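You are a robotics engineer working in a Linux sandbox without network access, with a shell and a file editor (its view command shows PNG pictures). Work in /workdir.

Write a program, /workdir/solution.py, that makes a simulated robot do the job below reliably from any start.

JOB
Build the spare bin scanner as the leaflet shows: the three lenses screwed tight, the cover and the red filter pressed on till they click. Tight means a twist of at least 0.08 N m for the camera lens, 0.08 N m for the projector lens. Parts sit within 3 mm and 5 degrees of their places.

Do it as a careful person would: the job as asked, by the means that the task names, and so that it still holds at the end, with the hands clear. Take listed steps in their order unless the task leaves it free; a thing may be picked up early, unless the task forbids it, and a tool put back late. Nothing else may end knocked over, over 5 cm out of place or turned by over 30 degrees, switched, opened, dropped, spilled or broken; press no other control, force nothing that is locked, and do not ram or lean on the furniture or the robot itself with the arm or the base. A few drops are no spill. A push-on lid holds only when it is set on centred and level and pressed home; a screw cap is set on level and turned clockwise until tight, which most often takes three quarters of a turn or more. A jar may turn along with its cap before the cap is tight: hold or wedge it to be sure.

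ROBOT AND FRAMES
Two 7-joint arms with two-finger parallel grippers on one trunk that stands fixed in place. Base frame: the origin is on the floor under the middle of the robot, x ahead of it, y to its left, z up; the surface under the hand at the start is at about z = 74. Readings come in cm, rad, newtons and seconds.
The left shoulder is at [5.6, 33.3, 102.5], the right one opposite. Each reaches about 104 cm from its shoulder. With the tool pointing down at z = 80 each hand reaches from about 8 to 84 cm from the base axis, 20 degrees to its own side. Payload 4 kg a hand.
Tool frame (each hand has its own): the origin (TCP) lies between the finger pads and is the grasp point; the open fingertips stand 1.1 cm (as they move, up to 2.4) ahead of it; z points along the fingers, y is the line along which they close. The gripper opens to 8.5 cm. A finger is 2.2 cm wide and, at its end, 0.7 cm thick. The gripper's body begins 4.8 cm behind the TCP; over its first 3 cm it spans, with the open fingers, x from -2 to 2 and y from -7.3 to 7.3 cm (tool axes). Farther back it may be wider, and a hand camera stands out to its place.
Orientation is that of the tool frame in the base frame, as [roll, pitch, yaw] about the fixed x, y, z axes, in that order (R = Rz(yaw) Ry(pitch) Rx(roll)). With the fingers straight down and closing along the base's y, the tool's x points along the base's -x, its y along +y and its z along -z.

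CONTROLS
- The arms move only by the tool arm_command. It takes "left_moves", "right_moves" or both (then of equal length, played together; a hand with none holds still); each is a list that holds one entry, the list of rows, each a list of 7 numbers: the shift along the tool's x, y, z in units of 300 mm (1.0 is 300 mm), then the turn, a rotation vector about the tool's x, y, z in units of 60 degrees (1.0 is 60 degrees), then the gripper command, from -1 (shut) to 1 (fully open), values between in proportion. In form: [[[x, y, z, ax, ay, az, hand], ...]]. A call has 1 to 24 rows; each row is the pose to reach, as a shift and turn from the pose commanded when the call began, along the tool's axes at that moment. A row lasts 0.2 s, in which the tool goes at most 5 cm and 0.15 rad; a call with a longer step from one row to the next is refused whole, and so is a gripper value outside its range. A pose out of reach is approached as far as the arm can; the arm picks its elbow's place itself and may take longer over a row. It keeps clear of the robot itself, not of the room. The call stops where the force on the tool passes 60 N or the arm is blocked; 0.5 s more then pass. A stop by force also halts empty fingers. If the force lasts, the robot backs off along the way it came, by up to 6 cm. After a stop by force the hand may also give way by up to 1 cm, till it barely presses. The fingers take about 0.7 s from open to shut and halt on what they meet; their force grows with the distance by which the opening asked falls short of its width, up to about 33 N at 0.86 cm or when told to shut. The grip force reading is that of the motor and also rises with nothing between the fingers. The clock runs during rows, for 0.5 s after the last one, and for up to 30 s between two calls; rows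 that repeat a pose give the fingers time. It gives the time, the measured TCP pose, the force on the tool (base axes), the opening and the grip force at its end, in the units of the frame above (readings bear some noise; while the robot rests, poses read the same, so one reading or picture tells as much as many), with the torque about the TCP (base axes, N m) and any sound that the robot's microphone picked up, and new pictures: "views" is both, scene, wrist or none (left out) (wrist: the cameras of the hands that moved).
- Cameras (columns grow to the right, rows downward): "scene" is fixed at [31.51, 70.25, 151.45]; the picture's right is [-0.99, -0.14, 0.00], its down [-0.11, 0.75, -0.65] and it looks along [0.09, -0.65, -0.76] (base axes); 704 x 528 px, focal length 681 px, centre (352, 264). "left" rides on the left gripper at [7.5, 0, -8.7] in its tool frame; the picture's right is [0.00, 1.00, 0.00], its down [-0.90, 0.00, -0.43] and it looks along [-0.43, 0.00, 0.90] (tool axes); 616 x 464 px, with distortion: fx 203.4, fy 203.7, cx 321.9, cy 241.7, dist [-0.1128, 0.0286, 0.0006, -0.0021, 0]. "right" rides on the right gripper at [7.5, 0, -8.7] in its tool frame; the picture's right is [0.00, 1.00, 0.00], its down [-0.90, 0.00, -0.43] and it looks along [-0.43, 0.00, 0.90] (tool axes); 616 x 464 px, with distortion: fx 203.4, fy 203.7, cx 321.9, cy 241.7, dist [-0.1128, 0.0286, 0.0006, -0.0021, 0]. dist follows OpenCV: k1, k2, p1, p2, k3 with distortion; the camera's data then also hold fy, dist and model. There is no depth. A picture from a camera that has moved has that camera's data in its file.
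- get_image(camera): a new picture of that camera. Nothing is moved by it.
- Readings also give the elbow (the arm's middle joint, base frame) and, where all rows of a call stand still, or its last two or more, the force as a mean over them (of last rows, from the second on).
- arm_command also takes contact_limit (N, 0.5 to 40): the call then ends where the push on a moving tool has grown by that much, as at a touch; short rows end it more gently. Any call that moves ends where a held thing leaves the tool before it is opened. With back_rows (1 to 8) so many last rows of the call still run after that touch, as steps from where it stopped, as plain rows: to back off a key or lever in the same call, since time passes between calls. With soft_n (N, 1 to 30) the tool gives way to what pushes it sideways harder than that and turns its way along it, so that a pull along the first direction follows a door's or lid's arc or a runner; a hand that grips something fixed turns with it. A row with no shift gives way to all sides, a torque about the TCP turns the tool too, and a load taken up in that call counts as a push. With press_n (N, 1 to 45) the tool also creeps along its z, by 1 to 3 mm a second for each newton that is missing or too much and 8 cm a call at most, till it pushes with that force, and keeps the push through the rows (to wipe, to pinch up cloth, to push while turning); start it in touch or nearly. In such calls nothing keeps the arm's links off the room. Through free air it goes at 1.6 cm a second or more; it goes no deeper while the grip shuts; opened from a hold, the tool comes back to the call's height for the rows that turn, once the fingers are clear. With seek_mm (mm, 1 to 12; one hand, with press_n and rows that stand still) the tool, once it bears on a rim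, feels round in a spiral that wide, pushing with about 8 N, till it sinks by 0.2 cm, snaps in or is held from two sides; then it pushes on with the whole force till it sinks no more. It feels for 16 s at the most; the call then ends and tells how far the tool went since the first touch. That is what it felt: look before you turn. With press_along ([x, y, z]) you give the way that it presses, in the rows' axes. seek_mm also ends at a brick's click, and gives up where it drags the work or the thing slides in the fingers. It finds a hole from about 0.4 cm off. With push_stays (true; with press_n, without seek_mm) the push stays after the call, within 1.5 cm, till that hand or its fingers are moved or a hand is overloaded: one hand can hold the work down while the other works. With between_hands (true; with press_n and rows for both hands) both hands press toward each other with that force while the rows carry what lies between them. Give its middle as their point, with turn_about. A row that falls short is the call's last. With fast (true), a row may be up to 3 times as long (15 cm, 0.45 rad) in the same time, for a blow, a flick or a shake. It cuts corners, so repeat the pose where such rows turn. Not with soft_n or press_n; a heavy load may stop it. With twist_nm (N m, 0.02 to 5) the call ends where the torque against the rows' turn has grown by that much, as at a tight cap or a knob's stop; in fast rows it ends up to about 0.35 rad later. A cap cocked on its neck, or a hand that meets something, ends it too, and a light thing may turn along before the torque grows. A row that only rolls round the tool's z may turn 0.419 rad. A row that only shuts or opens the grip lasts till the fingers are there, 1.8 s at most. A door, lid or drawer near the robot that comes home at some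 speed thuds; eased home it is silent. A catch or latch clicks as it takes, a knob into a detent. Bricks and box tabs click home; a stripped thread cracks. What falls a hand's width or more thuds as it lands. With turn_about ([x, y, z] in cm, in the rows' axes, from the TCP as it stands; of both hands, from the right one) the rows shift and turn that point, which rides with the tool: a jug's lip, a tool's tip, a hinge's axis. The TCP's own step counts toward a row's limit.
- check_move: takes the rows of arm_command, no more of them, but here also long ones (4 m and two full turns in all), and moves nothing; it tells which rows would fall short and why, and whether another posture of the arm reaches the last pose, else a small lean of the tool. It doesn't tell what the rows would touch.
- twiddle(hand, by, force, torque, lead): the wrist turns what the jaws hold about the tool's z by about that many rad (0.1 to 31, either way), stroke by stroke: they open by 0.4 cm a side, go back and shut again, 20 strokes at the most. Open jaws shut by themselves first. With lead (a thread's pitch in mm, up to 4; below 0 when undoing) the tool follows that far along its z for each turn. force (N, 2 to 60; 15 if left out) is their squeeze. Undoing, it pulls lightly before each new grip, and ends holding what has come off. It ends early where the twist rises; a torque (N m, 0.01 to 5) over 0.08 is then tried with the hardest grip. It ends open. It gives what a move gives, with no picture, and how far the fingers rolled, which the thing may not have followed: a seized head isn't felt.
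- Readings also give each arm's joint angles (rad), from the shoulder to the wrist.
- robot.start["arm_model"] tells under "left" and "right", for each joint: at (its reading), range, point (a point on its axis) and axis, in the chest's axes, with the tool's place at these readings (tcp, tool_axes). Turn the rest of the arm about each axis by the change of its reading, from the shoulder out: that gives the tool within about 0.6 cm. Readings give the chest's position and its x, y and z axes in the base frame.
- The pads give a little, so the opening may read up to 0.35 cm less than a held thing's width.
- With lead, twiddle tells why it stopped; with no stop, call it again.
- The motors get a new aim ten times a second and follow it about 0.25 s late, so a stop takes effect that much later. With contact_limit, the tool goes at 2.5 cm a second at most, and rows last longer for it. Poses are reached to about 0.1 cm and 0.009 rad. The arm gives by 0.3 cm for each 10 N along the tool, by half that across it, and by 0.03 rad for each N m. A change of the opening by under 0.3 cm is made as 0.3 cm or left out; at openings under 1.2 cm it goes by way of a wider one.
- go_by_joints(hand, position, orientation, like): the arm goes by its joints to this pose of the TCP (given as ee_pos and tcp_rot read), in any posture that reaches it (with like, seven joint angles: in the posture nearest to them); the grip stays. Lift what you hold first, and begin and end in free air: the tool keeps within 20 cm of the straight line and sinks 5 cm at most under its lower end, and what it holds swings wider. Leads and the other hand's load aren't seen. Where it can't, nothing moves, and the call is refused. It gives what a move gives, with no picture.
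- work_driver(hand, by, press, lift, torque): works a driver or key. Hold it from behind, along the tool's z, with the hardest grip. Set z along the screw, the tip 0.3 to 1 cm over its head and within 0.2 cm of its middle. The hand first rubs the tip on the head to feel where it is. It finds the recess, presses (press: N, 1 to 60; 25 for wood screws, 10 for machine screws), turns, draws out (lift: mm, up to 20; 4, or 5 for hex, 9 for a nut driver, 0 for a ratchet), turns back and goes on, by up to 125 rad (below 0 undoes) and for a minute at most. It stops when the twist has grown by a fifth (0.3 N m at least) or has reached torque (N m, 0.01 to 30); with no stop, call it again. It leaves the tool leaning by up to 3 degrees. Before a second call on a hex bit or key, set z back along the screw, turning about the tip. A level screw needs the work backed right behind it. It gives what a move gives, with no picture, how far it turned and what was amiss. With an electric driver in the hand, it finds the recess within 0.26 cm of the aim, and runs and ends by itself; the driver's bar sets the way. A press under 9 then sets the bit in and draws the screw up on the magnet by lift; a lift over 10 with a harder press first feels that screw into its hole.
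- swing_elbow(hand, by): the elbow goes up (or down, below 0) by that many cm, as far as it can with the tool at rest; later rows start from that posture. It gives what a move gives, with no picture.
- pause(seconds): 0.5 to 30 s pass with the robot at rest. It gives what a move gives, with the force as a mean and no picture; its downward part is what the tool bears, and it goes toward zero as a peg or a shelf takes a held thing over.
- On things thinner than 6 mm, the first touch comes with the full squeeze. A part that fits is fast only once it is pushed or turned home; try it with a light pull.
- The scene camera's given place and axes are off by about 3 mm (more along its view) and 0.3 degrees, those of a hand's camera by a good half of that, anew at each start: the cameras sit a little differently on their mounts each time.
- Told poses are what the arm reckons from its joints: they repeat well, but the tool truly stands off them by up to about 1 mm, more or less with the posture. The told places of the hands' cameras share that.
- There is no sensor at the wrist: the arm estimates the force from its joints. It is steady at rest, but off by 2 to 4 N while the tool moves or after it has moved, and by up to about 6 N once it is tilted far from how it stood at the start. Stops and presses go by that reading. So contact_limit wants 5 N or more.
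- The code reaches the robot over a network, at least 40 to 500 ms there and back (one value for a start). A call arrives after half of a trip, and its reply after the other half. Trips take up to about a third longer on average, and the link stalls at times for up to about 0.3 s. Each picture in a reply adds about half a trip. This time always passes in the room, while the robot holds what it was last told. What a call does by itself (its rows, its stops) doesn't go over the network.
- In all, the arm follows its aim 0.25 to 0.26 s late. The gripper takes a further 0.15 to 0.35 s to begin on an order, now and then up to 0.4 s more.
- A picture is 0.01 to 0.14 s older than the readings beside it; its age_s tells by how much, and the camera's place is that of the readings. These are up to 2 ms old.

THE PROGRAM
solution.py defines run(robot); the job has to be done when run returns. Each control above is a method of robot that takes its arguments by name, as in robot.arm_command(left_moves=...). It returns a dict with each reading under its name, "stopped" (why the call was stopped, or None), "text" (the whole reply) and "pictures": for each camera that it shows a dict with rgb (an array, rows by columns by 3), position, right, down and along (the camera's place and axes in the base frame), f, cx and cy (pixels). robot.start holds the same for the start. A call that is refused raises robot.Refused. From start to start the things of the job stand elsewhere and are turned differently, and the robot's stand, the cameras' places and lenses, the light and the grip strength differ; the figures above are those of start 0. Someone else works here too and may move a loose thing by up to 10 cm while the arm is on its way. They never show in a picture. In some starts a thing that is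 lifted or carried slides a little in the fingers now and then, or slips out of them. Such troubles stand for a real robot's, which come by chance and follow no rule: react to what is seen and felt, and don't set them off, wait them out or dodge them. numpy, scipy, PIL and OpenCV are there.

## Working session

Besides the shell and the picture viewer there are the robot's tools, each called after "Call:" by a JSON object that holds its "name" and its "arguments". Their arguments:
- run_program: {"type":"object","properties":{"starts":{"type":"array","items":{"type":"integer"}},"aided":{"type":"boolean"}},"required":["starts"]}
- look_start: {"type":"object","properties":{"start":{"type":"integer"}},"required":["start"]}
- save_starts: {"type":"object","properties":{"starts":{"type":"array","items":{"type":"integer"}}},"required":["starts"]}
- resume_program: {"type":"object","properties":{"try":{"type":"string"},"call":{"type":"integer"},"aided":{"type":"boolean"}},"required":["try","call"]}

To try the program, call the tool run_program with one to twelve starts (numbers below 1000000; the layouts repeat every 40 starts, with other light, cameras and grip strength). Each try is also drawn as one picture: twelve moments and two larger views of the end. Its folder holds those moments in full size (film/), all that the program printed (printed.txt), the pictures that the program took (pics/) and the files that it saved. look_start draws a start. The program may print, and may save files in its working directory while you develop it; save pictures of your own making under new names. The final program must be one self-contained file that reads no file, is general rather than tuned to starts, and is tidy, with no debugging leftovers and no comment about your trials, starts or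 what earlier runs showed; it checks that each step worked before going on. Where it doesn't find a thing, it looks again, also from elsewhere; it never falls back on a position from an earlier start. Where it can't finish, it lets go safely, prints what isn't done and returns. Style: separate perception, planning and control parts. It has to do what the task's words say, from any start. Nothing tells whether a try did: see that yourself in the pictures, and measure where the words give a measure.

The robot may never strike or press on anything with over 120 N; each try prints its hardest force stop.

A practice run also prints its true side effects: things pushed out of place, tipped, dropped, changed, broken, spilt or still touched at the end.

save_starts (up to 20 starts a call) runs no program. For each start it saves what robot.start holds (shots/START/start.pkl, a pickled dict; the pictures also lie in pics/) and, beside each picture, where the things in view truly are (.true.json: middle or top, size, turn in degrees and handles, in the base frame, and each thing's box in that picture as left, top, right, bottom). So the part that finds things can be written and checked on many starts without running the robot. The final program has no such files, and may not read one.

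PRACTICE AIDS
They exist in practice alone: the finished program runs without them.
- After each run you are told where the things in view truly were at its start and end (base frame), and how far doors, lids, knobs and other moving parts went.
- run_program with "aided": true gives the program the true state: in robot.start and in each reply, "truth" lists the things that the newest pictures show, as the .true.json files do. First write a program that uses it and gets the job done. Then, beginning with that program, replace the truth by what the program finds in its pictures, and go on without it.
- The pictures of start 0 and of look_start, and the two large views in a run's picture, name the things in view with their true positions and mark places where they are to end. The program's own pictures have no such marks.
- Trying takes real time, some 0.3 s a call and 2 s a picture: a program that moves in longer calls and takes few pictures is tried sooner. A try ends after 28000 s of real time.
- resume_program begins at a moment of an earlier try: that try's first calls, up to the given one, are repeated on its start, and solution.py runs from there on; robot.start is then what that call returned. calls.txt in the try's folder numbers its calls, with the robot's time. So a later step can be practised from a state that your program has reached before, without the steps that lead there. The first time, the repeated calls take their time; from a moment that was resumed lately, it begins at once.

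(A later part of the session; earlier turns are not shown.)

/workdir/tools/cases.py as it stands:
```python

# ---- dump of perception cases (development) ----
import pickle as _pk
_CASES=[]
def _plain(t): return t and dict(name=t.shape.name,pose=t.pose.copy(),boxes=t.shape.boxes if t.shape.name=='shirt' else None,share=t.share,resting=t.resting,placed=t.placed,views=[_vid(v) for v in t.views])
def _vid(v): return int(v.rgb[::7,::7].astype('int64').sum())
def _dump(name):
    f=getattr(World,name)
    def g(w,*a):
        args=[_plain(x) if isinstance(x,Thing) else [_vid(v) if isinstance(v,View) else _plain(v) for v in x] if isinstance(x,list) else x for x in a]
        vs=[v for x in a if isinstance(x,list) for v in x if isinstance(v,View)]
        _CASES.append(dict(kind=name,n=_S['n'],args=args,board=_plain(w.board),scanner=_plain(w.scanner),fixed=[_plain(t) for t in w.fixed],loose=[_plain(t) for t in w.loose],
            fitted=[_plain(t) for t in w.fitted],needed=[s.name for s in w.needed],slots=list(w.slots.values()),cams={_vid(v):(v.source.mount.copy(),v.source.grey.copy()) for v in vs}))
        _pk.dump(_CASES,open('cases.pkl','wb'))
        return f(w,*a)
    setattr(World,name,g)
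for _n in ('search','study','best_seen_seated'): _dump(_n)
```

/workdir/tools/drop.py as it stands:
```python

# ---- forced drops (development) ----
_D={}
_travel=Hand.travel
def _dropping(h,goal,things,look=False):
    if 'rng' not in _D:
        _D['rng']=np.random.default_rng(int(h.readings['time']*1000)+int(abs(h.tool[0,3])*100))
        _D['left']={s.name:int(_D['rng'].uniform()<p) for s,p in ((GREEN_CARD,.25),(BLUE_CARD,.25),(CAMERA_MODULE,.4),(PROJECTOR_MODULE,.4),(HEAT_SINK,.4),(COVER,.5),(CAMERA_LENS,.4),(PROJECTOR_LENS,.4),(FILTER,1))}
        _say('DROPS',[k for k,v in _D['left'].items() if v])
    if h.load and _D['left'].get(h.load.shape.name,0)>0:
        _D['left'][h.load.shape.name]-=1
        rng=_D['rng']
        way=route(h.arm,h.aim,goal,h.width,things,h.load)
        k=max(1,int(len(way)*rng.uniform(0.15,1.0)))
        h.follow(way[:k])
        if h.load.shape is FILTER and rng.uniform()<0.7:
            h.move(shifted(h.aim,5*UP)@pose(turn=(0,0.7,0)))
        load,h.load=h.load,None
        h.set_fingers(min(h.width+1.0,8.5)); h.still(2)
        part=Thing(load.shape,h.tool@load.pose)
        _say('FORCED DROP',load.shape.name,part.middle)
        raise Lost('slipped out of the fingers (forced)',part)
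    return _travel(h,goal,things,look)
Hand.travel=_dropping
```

View /workdir/tmp/a.png

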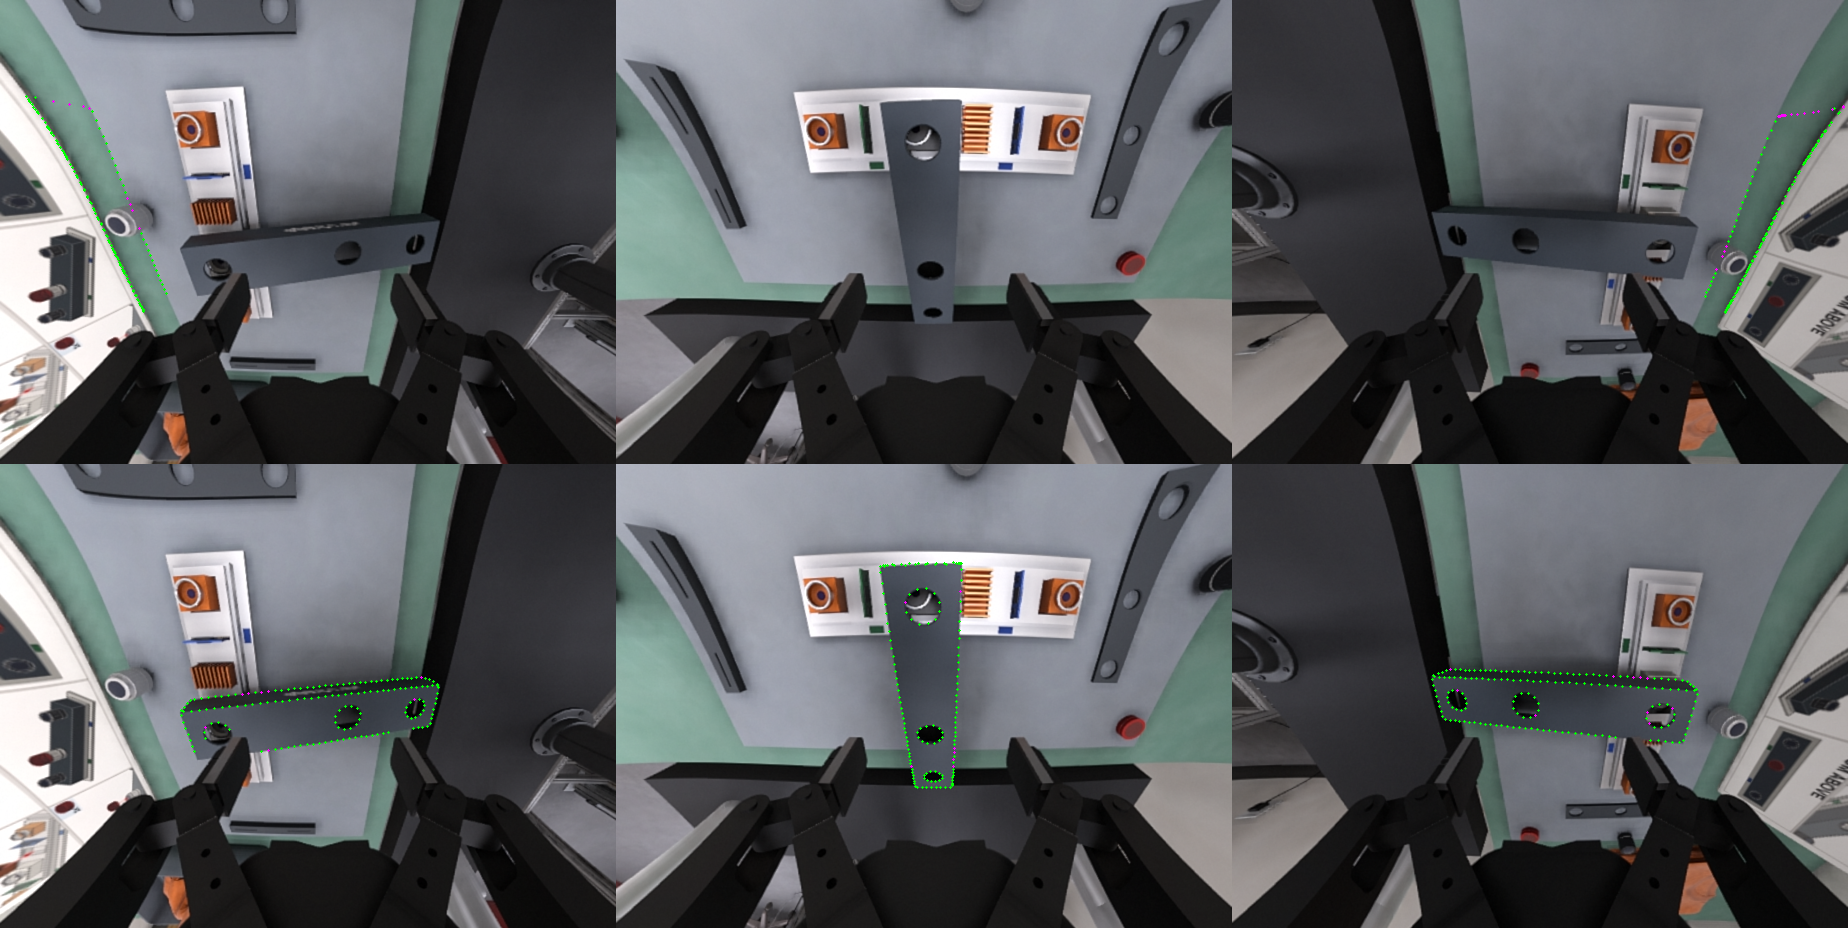

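```bash
cd /workdir && (for a in 0 4 12; do timeout 200 python3 tools/replay.py 013_start$a | grep diverged; done > tmp/rp1.txt 2>&1 &) ; for a in "23 260" "14 400" "28 90"; do set -- $a; timeout 250 python3 tools/replay.py 013_start$1 $2 | grep diverged; done; sleep 30; cat tmp/rp1.txt; ls -la runs/013*/cases.pkl; pgrep -af replay
```

```text
-rw-r--r-- 1 agent agent 58337 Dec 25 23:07 runs/013_start0/cases.pkl
-rw-r--r-- 1 agent agent 61434 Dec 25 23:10 runs/013_start12/cases.pkl
-rw-r--r-- 1 agent agent 54295 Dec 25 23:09 runs/013_start14/cases.pkl
-rw-r--r-- 1 agent agent 83050 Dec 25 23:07 runs/013_start23/cases.pkl
-rw-r--r-- 1 agent agent 47224 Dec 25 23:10 runs/013_start28/cases.pkl
-rw-r--r-- 1 agent agent 45198 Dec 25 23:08 runs/013_start4/cases.pkl
```

```bash
cd /workdir; ls; wc -l src/*; cat tools/build.sh
```

```text
pics
runs
shots
solution.py
src
src_010
src_011
src_013
src_014
start0
tmp
tools
   118 src/10_geometry.py
   298 src/20_shapes.py
   275 src/30_views.py
   132 src/40_search.py
   253 src/45_parts.py
   136 src/48_world.py
   174 src/50_reach.py
   321 src/55_grasps.py
   179 src/60_control.py
   419 src/70_job.py
  2305 total
#!/bin/bash
# build.sh [dev|drop [MAX_WALL]]: concatenates src into solution.py; with dev, adds probes and the watchdog; with drop, forced drops too
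cd /workdir
cat src/*.py > solution.py
if [ "$1" = dev ]; then cat tools/probe.py tools/cases.py tools/guard.py >> solution.py; fi
if [ "$1" = drop ]; then cat tools/probe.py tools/cases.py tools/drop.py tools/guard.py >> solution.py; fi
if [ -n "$2" ]; then echo "MAX_WALL=$2" >> solution.py; fi
python3 -c "import ast;ast.parse(open('solution.py').read())" && python3 -m pyflakes solution.py 2>/dev/null | head -20
```

```bash
cd /workdir; cat src/10_geometry* src/20_shapes* src/30_views*
```

```text
"""Builds the spare bin scanner as its leaflet shows.

Parts of this file: geometry, shapes, perception, planning, control, the job.
Lengths are in cm, angles in rad; a pose is a 4 x 4 matrix in the base frame.
"""
import contextlib
import copy
import itertools
from collections import Counter
from dataclasses import dataclass, field, replace
from functools import cached_property, lru_cache

import cv2
import numpy as np
from scipy.spatial.transform import Rotation

cv2.setNumThreads(1)

# ======================================================================
# Geometry
# ======================================================================

UP = np.array([0.0, 0.0, 1.0])
DEG = np.pi / 180


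def pose(at=(0, 0, 0), turn=(0, 0, 0)):
    """Pose from a place and a rotation vector; both may be stacks."""
    at, turn = np.broadcast_arrays(np.asarray(at, float), np.asarray(turn, float))
    out = np.zeros(at.shape[:-1] + (4, 4))
    out[..., :3, :3] = Rotation.from_rotvec(turn.reshape(-1, 3).copy()).as_matrix().reshape(at.shape + (3,))
    out[..., :3, 3] = at
    out[..., 3, 3] = 1
    return out


def flat_pose(x, y, z, yaw):
    return pose((x, y, z), (0, 0, yaw))


def inverse(T):
    return np.linalg.inv(T)


def apply(T, points):
    return np.asarray(points, float) @ np.swapaxes(T[..., :3, :3], -1, -2) + (
        T[..., None, :3, 3] if T.ndim > 2 else T[:3, 3])


def shifted(T, by):
    out = T.copy()
    out[..., :3, 3] += by
    return out


def turned(T, turn, about=None):
    """T turned by a rotation vector (base axes) about a point, by default its own origin."""
    about = T[..., :3, 3] if about is None else np.asarray(about, float)
    return pose(about, turn) @ pose(-about) @ T


def rotation_vector(R):
    return Rotation.from_matrix(R).as_rotvec()


def turn_between(A, B):
    """Rotation vector (base axes) that takes the axes of A to those of B."""
    return rotation_vector(B[..., :3, :3] @ np.swapaxes(A[..., :3, :3], -1, -2))


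def yaw_of(T):
    return np.arctan2(T[..., 1, 0], T[..., 0, 0])


def tilt_of(T):
    return np.arccos(np.clip(T[..., 2, 2], -1, 1))


def length(v):
    return np.sqrt(np.sum(np.square(v), axis=-1))


def unit(v):
    return v / (length(v)[..., None] + 1e-9)


def distance(A, B):
    return length(A[..., :3, 3] - B[..., :3, 3])


def wrap(angle, period=2 * np.pi):
    return (angle + period / 2) % period - period / 2


def ramp(x, zero, one):
    return np.clip((x - zero) / (one - zero), 0, 1)


def turn_onto(a, b):
    """Shortest rotation vector that takes the direction a to b."""
    axis = np.cross(a, b)
    if length(axis) < 1e-6:
        axis = np.cross(a, (0.3, 0.5, 0.8))
    return unit(axis) * np.arccos(np.clip(a @ b, -1, 1))


def lattice(lo, hi, step):
    """Points that fill a box, its faces included."""
    ticks = [np.linspace(a, b, int(np.ceil((b - a) / step - 1e-6)) + 1) for a, b in zip(lo, hi)]
    return np.stack(np.meshgrid(*ticks, indexing='ij'), -1).reshape(-1, len(ticks))


def box_clearance(points, lo, hi):
    """Distance of points from a box; below zero inside it."""
    out = np.maximum(np.asarray(lo) - points, points - np.asarray(hi))
    return length(np.maximum(out, 0)) + np.minimum(out.max(-1), 0)


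# ======================================================================
# Shapes: what the things look like, each in its own frame (z up from its foot)
# ======================================================================

class Shape:
    """Solids (boxes, upright drums) with the edges and coloured patches that a camera sees."""

    def __init__(self, name, step, symmetry=1, colour=None):
        self.name, self.step, self.colour = name, step, colour
        self.symmetry = symmetry                # like places round its z; 0 for a round thing
        self.boxes, self.drums = [], []
        self.edges = np.zeros((0, 8))           # point, direction, length, weight
        self.flanks = np.zeros((0, 3))          # radius, height, length: outlines of the drums
        self.patches = np.zeros((0, 7))         # point, normal, +1 if it has the thing's colour or -1
        self.textures = np.zeros((0, 7))        # point, normal, +1 if the surface is plain there or -1 if ribbed

    def line(self, a, b, weight=1.0):
        a, b = np.array(a, float), np.array(b, float)
        n = max(1, round(length(b - a) / self.step))
        rows = [[*(a + (b - a) * (i + 0.5) / n), *unit(b - a), length(b - a) / n, weight] for i in range(n)]
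        self.edges = np.vstack([self.edges, rows])
        return self

    def rectangle(self, x, y, half_x, half_y, z, weight=1.0):
        corners = [(x + i * half_x, y + j * half_y, z) for i, j in ((-1, -1), (1, -1), (1, 1), (-1, 1))]
        for a, b in zip(corners, corners[1:] + corners[:1]):
            self.line(a, b, weight)
        return self

    def circle(self, radius, z, x=0.0, weight=1.0):
        n = 4 * max(3, round(np.pi * radius / self.step / 2))
        rows = [[x + radius * np.cos(a), radius * np.sin(a), z, -np.sin(a), np.cos(a), 0, 2 * np.pi * radius / n, weight]
                for a in 2 * np.pi * (np.arange(n) + 0.5) / n]
        self.edges = np.vstack([self.edges, rows])
        return self

    def solid(self, lo, hi):
        self.boxes.append((np.array(lo, float), np.array(hi, float)))
        return self

    def block(self, half_x, half_y, z0, z1, foot=1.0):
        self.solid((-half_x, -half_y, z0), (half_x, half_y, z1)).rectangle(0, 0, half_x, half_y, z1)
        if foot:
            self.rectangle(0, 0, half_x, half_y, z0, foot)
            for x, y in itertools.product((-half_x, half_x), (-half_y, half_y)):
                self.line((x, y, z0), (x, y, z1))
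        return self

    def drum(self, radius, z0, z1, foot=1.0):
        self.drums.append((radius, z0, z1))
        n = max(1, round((z1 - z0) / self.step * 1.5))
        self.flanks = np.vstack([self.flanks, [[radius, z0 + (z1 - z0) * (i + 0.5) / n, (z1 - z0) / n] for i in range(n)]])
        return self.circle(radius, z1).circle(radius, z0, weight=foot)

    def _samples(self, points, sign):
        points = np.array(list(points), float)
        steps = 0.02 * np.eye(3)
        normals = unit(self.clearance(points[:, None] + steps) - self.clearance(points[:, None] - steps))
        return np.c_[points, normals, np.full(len(points), sign)]

    def paint(self, points, sign=1):
        self.patches = np.vstack([self.patches, self._samples(points, sign)])
        return self

    def plain(self, points, sign=1):
        self.textures = np.vstack([self.textures, self._samples(points, sign)])
        return self

    def hulls(self):
        """The corners of each solid."""
        round_ = [[(r * np.cos(a), r * np.sin(a), z) for a in np.arange(16) * np.pi / 8 for z in (z0, z1)]
                  for r, z0, z1 in self.drums]
        return [np.array(list(itertools.product(*zip(lo, hi)))) for lo, hi in self.boxes] + [np.array(h) for h in round_]

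    @cached_property
    def corners(self):
        return np.vstack(self.hulls())

    @cached_property
    def size(self):
        return np.ptp(self.corners, axis=0)

    @cached_property
    def middle(self):
        return self.corners.min(0) + self.size / 2

    @cached_property
    def skin(self):
        """Points spread over the surface."""
        blocks = [lattice(lo, hi, 0.7) for lo, hi in self.boxes]
        rings = [(r * np.cos(a), r * np.sin(a), z) for r, z0, z1 in self.drums
                 for a in np.arange(16) * np.pi / 8 for z in lattice([z0], [z1], 0.7)[:, 0]]
        points = np.vstack(blocks + [np.reshape(rings, (-1, 3))])
        return points[self.clearance(points) > -0.01]

    def clearance(self, points):
        """Distance of points (own frame) from the solids."""
        each = [box_clearance(points, lo, hi) for lo, hi in self.boxes]
        if self.drums:
            section = np.stack([length(points[..., :2]), points[..., 2]], -1)
            each += [box_clearance(section, (-r, z0), (r, z1)) for r, z0, z1 in self.drums]
        return np.min(each, axis=0)

    def hides(self, points, eye, skin=0.04):
        """Which points (own frame) the solids hide from an eye."""
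        ray = eye - points
        ray = np.where(np.abs(ray) < 1e-6, 1e-6, ray)
        hidden = np.zeros(ray.shape[:-1], bool)
        for lo, hi in self.boxes:
            a, b = (lo + skin - points) / ray, (hi - skin - points) / ray
            near, far = np.minimum(a, b), np.maximum(a, b)
            enter = np.maximum(np.maximum(near[..., 0], near[..., 1]), near[..., 2])
            leave = np.minimum(np.minimum(far[..., 0], far[..., 1]), far[..., 2])
            hidden |= leave > np.maximum(enter, 0)
        x, y, z = points[..., 0], points[..., 1], points[..., 2]
        run = ray[..., 0] ** 2 + ray[..., 1] ** 2
        closest = -(x * ray[..., 0] + y * ray[..., 1]) / run
        for radius, z0, z1 in self.drums:
            reach = np.sqrt(np.maximum(closest ** 2 - (x * x + y * y - (radius - skin) ** 2) / run, 0))
            a, b = (z0 + skin - z) / ray[..., 2], (z1 - skin - z) / ray[..., 2]
            enter = np.maximum(closest - reach, np.minimum(a, b))
            hidden |= np.minimum(closest + reach, np.maximum(a, b)) > np.maximum(enter, 0)
        return hidden

    def outline(self, eyes):
        """Edge points, directions, lengths and weights as seen from each of a stack of eyes."""
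        rows = np.broadcast_to(self.edges, (len(eyes),) + self.edges.shape)
        if self.drums:
            radius, z, size = np.tile(self.flanks, (2, 1)).T
            side = np.repeat((1, -1), len(self.flanks))
            away = length(eyes[:, :2])[:, None]
            angle = np.arctan2(eyes[:, 1], eyes[:, 0])[:, None] + side * np.arccos(np.minimum(radius / (away + 1e-6), 1))
            flanks = np.broadcast_arrays(radius * np.cos(angle), radius * np.sin(angle), z, 0, 0, 1, size, away > radius)
            rows = np.concatenate([rows, np.stack(flanks, -1)], axis=1)
        rows = rows.astype(np.float32)
        return rows[..., :3], rows[..., 3:6], rows[..., 6], rows[..., 7] * ~self.hides(rows[..., :3], eyes[:, None])


@dataclass(eq=False)
class Thing:
    shape: Shape
    pose: np.ndarray
    share: float = 1.0                          # how much of its shape the pictures bore out
    resting: bool = True                        # it is known to stand or lie flat
    views: tuple = ()                           # the close pictures in which it was studied
    placed: bool = False                        # it was felt to be in its seat, but is not fast yet

    @property
    def middle(self):
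        return apply(self.pose, self.shape.middle)

    def clearance(self, points):
        return self.shape.clearance(apply(inverse(self.pose), points))


def stands_in_slot(part):
    return part.shape in CARDS and part.resting and tilt_of(part.pose) < 10 * DEG


def face_points(half_x, half_y, z0, z1, inset=0.4):
    """A few points on each face of a block."""
    xs, ys, zs = (-half_x + inset, half_x - inset), (-half_y + inset, half_y - inset), (z0 + inset, z1 - inset)
    return [p for axes in (((-half_x, half_x), ys, zs), (xs, (-half_y, half_y), zs), (xs, ys, (z0, z1)))
            for p in itertools.product(*axes)]


def ring_points(radius, *heights):
    return [(radius * np.cos(a), radius * np.sin(a), z) for a in np.arange(10) * np.pi / 5 for z in heights]


def module_shape(name, half_x, half_y, ring, symmetry, colour):
    shape = Shape(name, 0.7, symmetry, colour).block(half_x, half_y, 0, 3.0).drum(ring, 3.0, 3.7, foot=0.5)
    shape.plain(p for inset in (0.7, 1.2) for p in face_points(half_x, half_y, 0, 3.0, inset) if p[2] < 3)
    shape.plain(ring_points(0.4, 0)[::3])
    return shape.circle(ring - 0.24, 3.7).circle(0.38, 3.05).paint(face_points(half_x, half_y, 0, 3.0, 0.35))


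def heat_sink_shape():
    """Nine fins on a plain base."""
    shape = Shape('heat sink', 0.7, 2, 'orange').solid((-1.2, -2.0, 0), (1.2, 2.0, 2.8)).rectangle(0, 0, 1.2, 2.0, 0)
    slots = (np.arange(8) - 3.5) * 0.475
    for y, weight in [(-2.0, 1.0), (2.0, 1.0)] + [(y + side, 0.15) for y in slots for side in (-0.135, 0.135)]:
        shape.line((-1.2, y, 2.8), (1.2, y, 2.8), weight)
        for x in (-1.2, 1.2):
            shape.line((x, y, 0.8 * (weight < 1)), (x, y, 2.8), weight)
    for x, y in itertools.product((-1.2, 1.2), slots):
        shape.line((x, y - 0.135, 0.8), (x, y + 0.135, 0.8), 2.0).line((x, y + 0.14, 2.8), (x, y + 0.34, 2.8), 1.0)
    ys = np.linspace(-1.5, 1.5, 7)
    shape.plain([(x, y, z) for y in ys for x, z in ((-1.2, 0.4), (1.2, 0.4), (-0.6, 0), (0.6, 0))])
    shape.plain([(x, y, z) for y in (-2.0, 2.0) for x in (-0.6, 0.6) for z in (0.7, 2.1)])
    shape.plain([(x, y, z) for y in ys for x, z in ((-1.2, 1.2), (1.2, 1.2), (-1.2, 2.4), (1.2, 2.4), (-0.8, 2.8), (0.8, 2.8))], -1)
    return shape.paint(face_points(1.2, 2.0, 0, 2.8))


def card_shape(colour):
    """A card with its contacts along the foot and its chips above them, alike on both faces."""
    shape = Shape(colour + ' card', 0.5, 2, colour).block(0.1, 2.0, 0, 3.0).solid((-0.2, -0.7, 1.6), (0.2, 0.7, 2.8))
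    for side in (-1, 1):
        chip = [(0.2 * side, y, z) for y, z in ((-0.7, 1.6), (0.7, 1.6), (0.7, 2.8), (-0.7, 2.8))]
        for a, b in zip(chip, chip[1:] + chip[:1]):
            shape.line(a, b, 0.7)
        shape.line((0.1 * side, -1.8, 0.62), (0.1 * side, 1.8, 0.62), 0.7)
        shape.paint([(0.1 * side, y, z) for y in (-1.55, -1.1, 1.1, 1.55) for z in (0.85, 2.6)])
        shape.paint([(0.2 * side, y, 2.2) for y in (-0.3, 0.3)] + [(0.1 * side, y, 0.35) for y in (-1.2, 1.2)], -1)
    return shape.paint([(0, y, 3.0) for y in (-1.2, 1.2)])


SLOTS = (-7.2, 6.74)                            # the cards' slots along the chassis
POCKETS = [(-11, 1.55, 1.55), (11, 1.55, 1.55), (-2.5, 2.3, 1.9), (2.93, 1.3, 2.1)] + [(x, 0.2, 2.1) for x in SLOTS]


def chassis_shape():
    shape = Shape('chassis', 0.8).block(15.0, 4.0, 0, 0.6, foot=0)
    shape.solid((-13.8, -2.8, 0), (13.8, 2.8, 1.6)).solid((-13.5, -2.5, 0), (13.5, 2.5, 2.2))
    for x, half_x, half_y in POCKETS:
        shape.rectangle(x, 0, half_x, half_y, 2.2)
    for x in SLOTS:
        shape.rectangle(x, -3.4, 0.8, 0.4, 0.62)
    return shape


def cover_shape():
    shape = Shape('cover', 0.7, colour='dark').block(13.8, 2.8, 0, 3.0, foot=0.3)
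    shape.paint(lattice((-13, -2.1, 3.0), (13, 2.1, 3.0), 4.2))
    return shape.circle(1.3, 3.0, -11).circle(1.3, 3.0, 11).circle(1.45, 3.0, -2.5)


def scanner_shape():
    """The chassis with its cover on."""
    shape = Shape('scanner', 0.7).block(15.0, 4.0, 0, 0.6, foot=0).solid((-13.8, -2.8, 0), (13.8, 2.8, 4.6))
    for x in SLOTS:
        shape.rectangle(x, -3.4, 0.8, 0.4, 0.62)
    return shape.rectangle(0, 0, 13.8, 2.8, 4.6).circle(1.3, 4.6, -11).circle(1.3, 4.6, 11).circle(1.45, 4.6, -2.5)


def board_shape():
    """The kit board with its card rack and its strip for the lenses."""
    shape = Shape('kit board', 1.5).block(31.0, 16.5, 0, 1.0, foot=0)
< truncated lines 357-385 >
...A_LENS, PROJECTOR_LENS)

TABLE_TOP, BOARD_TOP = 74.0, 75.0


# The gripper, in its tool frame.

FULL_OPENING = 8.5


def fingertip(opening):
    """How far the fingertips stand ahead of the TCP."""
    swing = 0.656 - (FULL_OPENING - opening) / 11.42
    return 1.1 + 5.3 * (np.sqrt(1 - swing ** 2) - 0.755)


def finger_boxes(opening):
    half, tip = opening / 2, fingertip(opening)
    one = [((-1.1, half, tip - 3.8), (1.1, half + 0.75, tip)),
           ((-1.35, half + 0.7, tip - 3.8), (1.35, half + 1.45, tip - 1.7)),
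           ((-1.95, half + 0.2, tip - 5.8), (1.95, half + 2.2, tip - 3.7)),
           ((-1.95, half + 1.0, tip - 6.5), (1.95, half + 3.1, tip - 4.6)),
           ((-1.95, 0.6, -9.0), (1.95, max(half + 3.1, 6.2), tip - 6.4))]
    return one + [((lo[0], -hi[1], lo[2]), (hi[0], -lo[1], hi[2])) for lo, hi in one]


HAND_BOXES = [((-3.2, -4.3, -14.0), (3.2, 4.3, -6.2)),          # body
              ((-4.7, -4.7, -34.0), (4.7, 4.7, -12.5)),         # wrist
              ((3.0, -2.5, -13.5), (10.5, 2.5, -7.6)),          # camera
              ((4.0, -5.0, -22.0), (9.0, 5.0, -13.5))]          # housing behind it


# ======================================================================
# Perception: pictures
# ======================================================================

def sample(image, uv):
    """Bilinear values of an image at pixel places; zero outside it."""
    flat = uv.reshape(-1, 2).astype(np.float32)
    padded = np.concatenate([flat, np.zeros((-len(flat) % 512, 2), np.float32)]).reshape(-1, 512, 2)
    values = cv2.remap(image, padded, None, cv2.INTER_LINEAR).reshape((-1,) + image.shape[2:])
    return values[:len(flat)].reshape(uv.shape[:-1] + image.shape[2:])


@dataclass
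class Camera:
    """What has been learnt about a hand's camera."""
    mount: np.ndarray = field(default_factory=pose)         # correction of its told pose
    grey: np.ndarray = field(default_factory=lambda: np.float32([135, 135, 135]))


class View:
    """A hand camera's picture, with the place of the camera and of the tool that carries it."""

    def __init__(self, picture, tool, opening, source):
        self.rgb, self.tool, self.opening = picture['rgb'], tool, opening
        self.focal = np.array([picture['f'], picture.get('fy', picture['f'])], np.float32)
        self.centre = np.array([picture['cx'], picture['cy']], np.float32)
        self.lens = [float(k) for k in picture.get('dist', np.zeros(5))]
        self.told = pose(picture['position'])
        self.told[:3, :3] = Rotation.from_matrix(np.array([picture[k] for k in ('right', 'down', 'along')]).T).as_matrix()
        self.source = source
        self.clear = self._clear_of_fingers()
        self.screens = []                       # things that may stand in the way

    @property
    def camera(self):
        return self.told @ self.source.mount

    @property
    def eye(self):
        return self.camera[:3, 3]

    def pixels(self, local):
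        """Pixel places of points given in the camera's axes; far outside for what it cannot see."""
        depth = np.maximum(local[..., 2], 1e-3)
        x, y = np.clip(local[..., 0] / depth, -3, 3), np.clip(local[..., 1] / depth, -3, 3)
        k1, k2, p1, p2, k3 = self.lens
        r = x * x + y * y
        radial = np.where(r < 5, 1 + r * (k1 + r * (k2 + r * k3)), 9)
        bent = np.stack([x * radial + 2 * p1 * x * y + p2 * (r + 2 * x * x),
                         y * radial + 2 * p2 * x * y + p1 * (r + 2 * y * y)], -1)
        return bent * self.focal + self.centre

    def project(self, points):
        return self.pixels(apply(inverse(self.camera), points).astype(np.float32))

    def sees(self, points):
        points = np.asarray(points, float)
        return (sample(self.clear, self.project(points)) > 200) & ~self.screened(points)

    def blank(self, mask, hulls, margin):
        """Clears the outlines of convex solids (base frame) in a mask."""
        for corners in hulls:
            pairs = np.array(list(itertools.combinations(range(len(corners)), 2)) if len(corners) == 8 else [(0, 0)])
            between = [corners[pairs[:, 0]] * s + corners[pairs[:, 1]] * (1 - s) for s in (0.25, 0.5, 0.75)]
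            outline = cv2.convexHull(np.round(self.project(np.vstack([corners] + between))).astype(np.int32))
            cv2.fillConvexPoly(mask, outline, 0)
            cv2.polylines(mask, [outline], True, 0, 2 * margin + 1)
        return mask

    def _clear_of_fingers(self):
        mask = np.zeros(self.rgb.shape[:2], np.uint8)
        mask[4:-4, 4:-4] = 255
        boxes = finger_boxes(self.opening) + [((-3.2, -4.3, -8.0), (3.2, 4.3, -6.2))]
        return self.blank(mask, [apply(self.tool, list(itertools.product(*zip(*box)))) for box in boxes], 2)

    def without(self, things):
        """A copy of this view that ignores the parts of the picture that show these things."""
        other = copy.copy(self)
        other.clear = self.blank(self.clear.copy(), [apply(t.pose, h) for t in things for h in t.shape.hulls()], 2)
        return other

    def among(self, things):
        """A copy of this view that knows what these things hide."""
        other = copy.copy(self)
        other.screens = things
        return other

    def screened(self, points):
        hidden = np.zeros(points.shape[:-1], bool)
        for thing in self.screens:
            to_thing = inverse(thing.pose)
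            hidden |= thing.shape.hides(apply(to_thing, points), apply(to_thing, self.eye), skin=0.08)
        return hidden

    def slopes(self):
        """Colour gradient tensor (xx, xy, yy), in units of the picture's grain."""
        if id(self.rgb) not in SLOPES:
            smooth = cv2.GaussianBlur(np.sqrt(self.rgb.astype(np.float32) + 20), (0, 0), 0.6)
            gx, gy = cv2.Scharr(smooth, -1, 1, 0), cv2.Scharr(smooth, -1, 0, 1)
            ones = np.ones((1, 3), np.float32)
            tensor = cv2.merge([cv2.transform(a * b, ones) for a, b in ((gx, gx), (gx, gy), (gy, gy))])
            grain = np.median(tensor[::4, ::4, 0] + tensor[::4, ::4, 2])
            SLOPES[id(self.rgb)] = (self.rgb, tensor / np.float32(grain + 4.0))
            if len(SLOPES) > 6:
                del SLOPES[next(iter(SLOPES))]
        return SLOPES[id(self.rgb)][1]

    def plainness(self, uv):
        """How even the picture is round pixel places, from 0 to 1."""
        tensor = sample(self.slopes(), uv)
        return ramp(np.sqrt(tensor[..., 0] + tensor[..., 2]), 7.0, 2.5)

    def colours(self, uv):
        """Colours at pixel places, with the kit board's grey as (1, 1, 1)."""
        return (sample(self.rgb, uv + 0.35) / np.float32(2) + sample(self.rgb, uv - 0.35) / np.float32(2) + 4) / (self.source.grey + 4)


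SLOPES = {}


def likeness(colours, name):
    """How much colours (relative to the board's grey) look like the named one, from 0 to 1."""
    r, g, b = colours[..., 0], colours[..., 1], colours[..., 2]
    light = (r + g + b) / 3
    warm, greenish = (r - b) / (r + b + 0.1), (g - (r + b) / 2) / (light + 0.05)
    yellowish = (g - b) / np.maximum(r - b, 0.05)
    plain = ramp(np.abs(warm), 0.26, 0.17) * ramp(np.abs(greenish), 0.15, 0.08)
    return {
        'orange': lambda: ramp(warm, 0.1, 0.24) * ramp(yellowish, 0.12, 0.22) * ramp(r / g, 1.03, 1.15),
        'red': lambda: ramp(warm, 0.12, 0.25) * ramp(yellowish, 0.24, 0.14),
        'green': lambda: ramp(greenish, 0.21, 0.33),
        'blue': lambda: ramp(warm, -0.1, -0.22),
        'black': lambda: ramp(light, 0.7, 0.48) * ramp(np.abs(warm), 0.3, 0.2) * ramp(greenish, 0.22, 0.12),
        'paper': lambda: ramp(light, 0.95, 1.15) * ramp(np.abs(greenish), 0.12, 0.07),
        'dark': lambda: ramp(light, 1.1, 0.9) * ramp(greenish, 0.12, 0.07),
        'pale': lambda: (0.6 * ramp(light, 0.45, 0.7) + 0.4 * ramp(light, 1.05, 1.25)) * plain,
        'silver': lambda: ramp(light, 0.45, 0.8) * plain,
    }[name]()


# ======================================================================
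# Perception: fitting a shape to the edges in pictures
# ======================================================================

def edge_strength(view, uv, normal):
    """How strongly the picture changes across a line through uv with this normal (0 to 1), and the raw slope."""
    xx, xy, yy = np.moveaxis(sample(view.slopes(), uv), -1, 0)
    nx, ny = normal[..., 0], normal[..., 1]
    across = xx * nx * nx + 2 * xy * nx * ny + yy * ny * ny
    slope = np.sqrt(np.maximum(across - 3 * (xx + yy - across), 0))
    return slope / (slope + 2.5), slope


class Traces:
    """The edge points of a shape at a stack of poses, as one view shows them."""

    def __init__(self, shape, poses, view):
        to_camera = (inverse(view.camera) @ poses).astype(np.float32)
        points, along, size, weight = shape.outline(inverse(to_camera)[:, :3, 3])
        local = apply(to_camera, points).astype(np.float32)
        along = along @ np.swapaxes(to_camera[:, :3, :3], 1, 2)
        across = np.cross(unit(local), along)
        facing = length(across)
        across /= facing[..., None] + 1e-6
        self.view, self.local, self.uv = view, local, view.pixels(local)
        tangent = unit(view.pixels(local + 0.05 * along) - self.uv)
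        self.normal = np.stack([-tangent[..., 1], tangent[..., 0]], -1)
        self.gain = np.sum((view.pixels(local + 0.05 * across) - self.uv) * self.normal, -1) / 0.05
        self.pull = across * self.gain[..., None]           # pixels along the normal for each cm, camera axes
        self.weight = weight * facing * size * (sample(view.clear, self.uv) > 200)
        if view.screens:
            self.weight *= ~view.screened(apply(poses, points))

    def match(self, reach):
        """Pixel offsets to the likeliest edge within reach (pixels), and the trust in each."""
        offsets, trust = np.zeros((2,) + self.weight.shape, np.float32)
        live = self.weight > 0
        if not live.any():
            return offsets, trust
        step = max(0.7, reach / 5)
        ticks = np.arange(-np.ceil(reach / step) - 1, np.ceil(reach / step) + 2, dtype=np.float32) * step
        normal = self.normal[live][:, None]
        strength, slope = edge_strength(self.view, self.uv[live][:, None] + ticks[:, None] * normal, normal)
        peaks = (slope[:, 1:-1] >= slope[:, :-2]) & (slope[:, 1:-1] > slope[:, 2:])
        merit = peaks * strength[:, 1:-1] ** 2 * np.exp(-0.5 * (ticks[1:-1] / (0.7 * reach)) ** 2)
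        rows, best = np.arange(len(merit)), merit.argmax(1)
        before, top, after = slope[rows, best], slope[rows, best + 1], slope[rows, best + 2]
        offsets[live] = ticks[best + 1] + step * np.clip(0.5 * (after - before) / (2 * top - before - after + 1e-6), -1, 1)
        trust[live] = merit[rows, best]
        return offsets, trust * self.weight / (1 + (offsets / (0.5 * reach)) ** 2)

    def support(self):
        return edge_strength(self.view, self.uv, self.normal)[0]


ANYHOW = (3.0, 3.0, 3.0, 1.0, 1.0, 1.0)             # leeway of a fit: cm along, rad about x, y, z
STANDING = (3.0, 3.0, 0.001, 1e-4, 1e-4, 1.0)


def refine(shape, poses, views, reaches, leeway=ANYHOW, axes=np.eye(3)):
    """Moves a stack of poses so that the shape's edges fall on the pictures' edges.

    The leeway, along and about the given axes, tells how far the poses are expected to be off.
    """
    spread = np.kron(np.eye(2), axes)
    stiffness = spread @ np.diag(0.1 / np.square(leeway)) @ spread.T
    moved = np.zeros((len(poses), 6))
    for reach in reaches:
        middle = apply(poses, [shape.middle])[:, 0]
        normal = np.tile(stiffness + np.diag([0.5] * 3 + [2.0] * 3), (len(poses), 1, 1))
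        pull = -moved @ stiffness
        for view in views:
            traces = Traces(shape, poses, view)
            offsets, trust = traces.match(reach)
            lever = traces.local - apply(inverse(view.camera), middle)[:, None].astype(np.float32)
            to_base = view.camera[:3, :3].T.astype(np.float32)
            rows = np.concatenate([traces.pull @ to_base, np.cross(lever, traces.pull) @ to_base], -1)
            weighted = np.swapaxes(rows * trust[..., None], 1, 2)
            normal += weighted @ rows
            pull += (weighted @ offsets[..., None])[..., 0]
        step = np.linalg.solve(normal, pull[..., None])[..., 0]
        poses = shifted(turned(poses, step[:, 3:], middle), step[:, :3])
        moved += step
    return poses


def misfit(shape, poses, view, samples, measure):
    """The share of a shape's surface samples at which a measure on the picture is not as their sign says."""
    own, eyes = samples[:, :3], apply(inverse(poses), [view.eye])
    points = apply(poses, own)
    weight = ramp(np.sum(unit(eyes - own) * samples[:, 3:6], -1), 0.2, 0.7) * ~shape.hides(own, eyes) * view.sees(points)
    wrong = 0.5 - samples[:, 6] * (measure(view.project(points)) - 0.5)
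    return np.sum(weight * wrong, 1) / (weight.sum(1) + 1.5)


def judge(shape, poses, views):
    """For a stack of poses: a score to rank them by, the share of the shape that the pictures bear out,
    and the length of edge that a picture should show."""
    score, found, sought = np.zeros((3, len(poses)))
    for view in views:
        traces = Traces(shape, poses, view)
        backed, drawn = np.sum(traces.weight * traces.support(), 1), traces.weight.sum(1)
        wrong = 0
        if shape.colour:
            wrong += misfit(shape, poses, view, shape.patches, lambda uv: likeness(view.colours(uv), shape.colour))
        if len(shape.textures):
            wrong += 0.7 * misfit(shape, poses, view, shape.textures, view.plainness)
        score += backed - (0.35 + 0.4 * wrong) * drawn
        found += backed * (1 - 0.5 * wrong)
        sought += drawn
    return score / len(views), found / np.maximum(sought, 5.0), sought / len(views)


def calibrate(shape, T, views):
    """Finds how a camera truly sits on its hand, from its views of one standing thing; gives the thing's pose."""
    mount = views[0].source.mount
    stiffness = np.diag(0.1 / np.square([0.2] * 3 + [0.004] * 3 + [3.0, 3.0, 1.0]))
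    for reach in (4, 3, 2.5, 2, 1.5, 1.5):
        normal = stiffness.copy()
        pull = -stiffness @ np.r_[mount[:3, 3], rotation_vector(mount[:3, :3]), 0, 0, 0]
        for view in views:
            traces = Traces(shape, T[None], view)
            offsets, trust = (a[0] for a in traces.match(reach))
            local, along = traces.local[0], traces.pull[0]
            to_base = view.camera[:3, :3].T
            turning = np.cross(local - apply(inverse(view.camera), T[:3, 3]), along) @ to_base
            rows = np.c_[-along, -np.cross(local, along), (along @ to_base)[:, :2], turning[:, 2]]
            normal += (rows.T * trust) @ rows
            pull += (rows.T * trust) @ offsets
        step = np.linalg.solve(normal, pull)
        mount[:] = mount @ pose(step[:3], step[3:6])
        T = shifted(turned(T, UP * step[8]), (step[6], step[7], 0))
    return T
```

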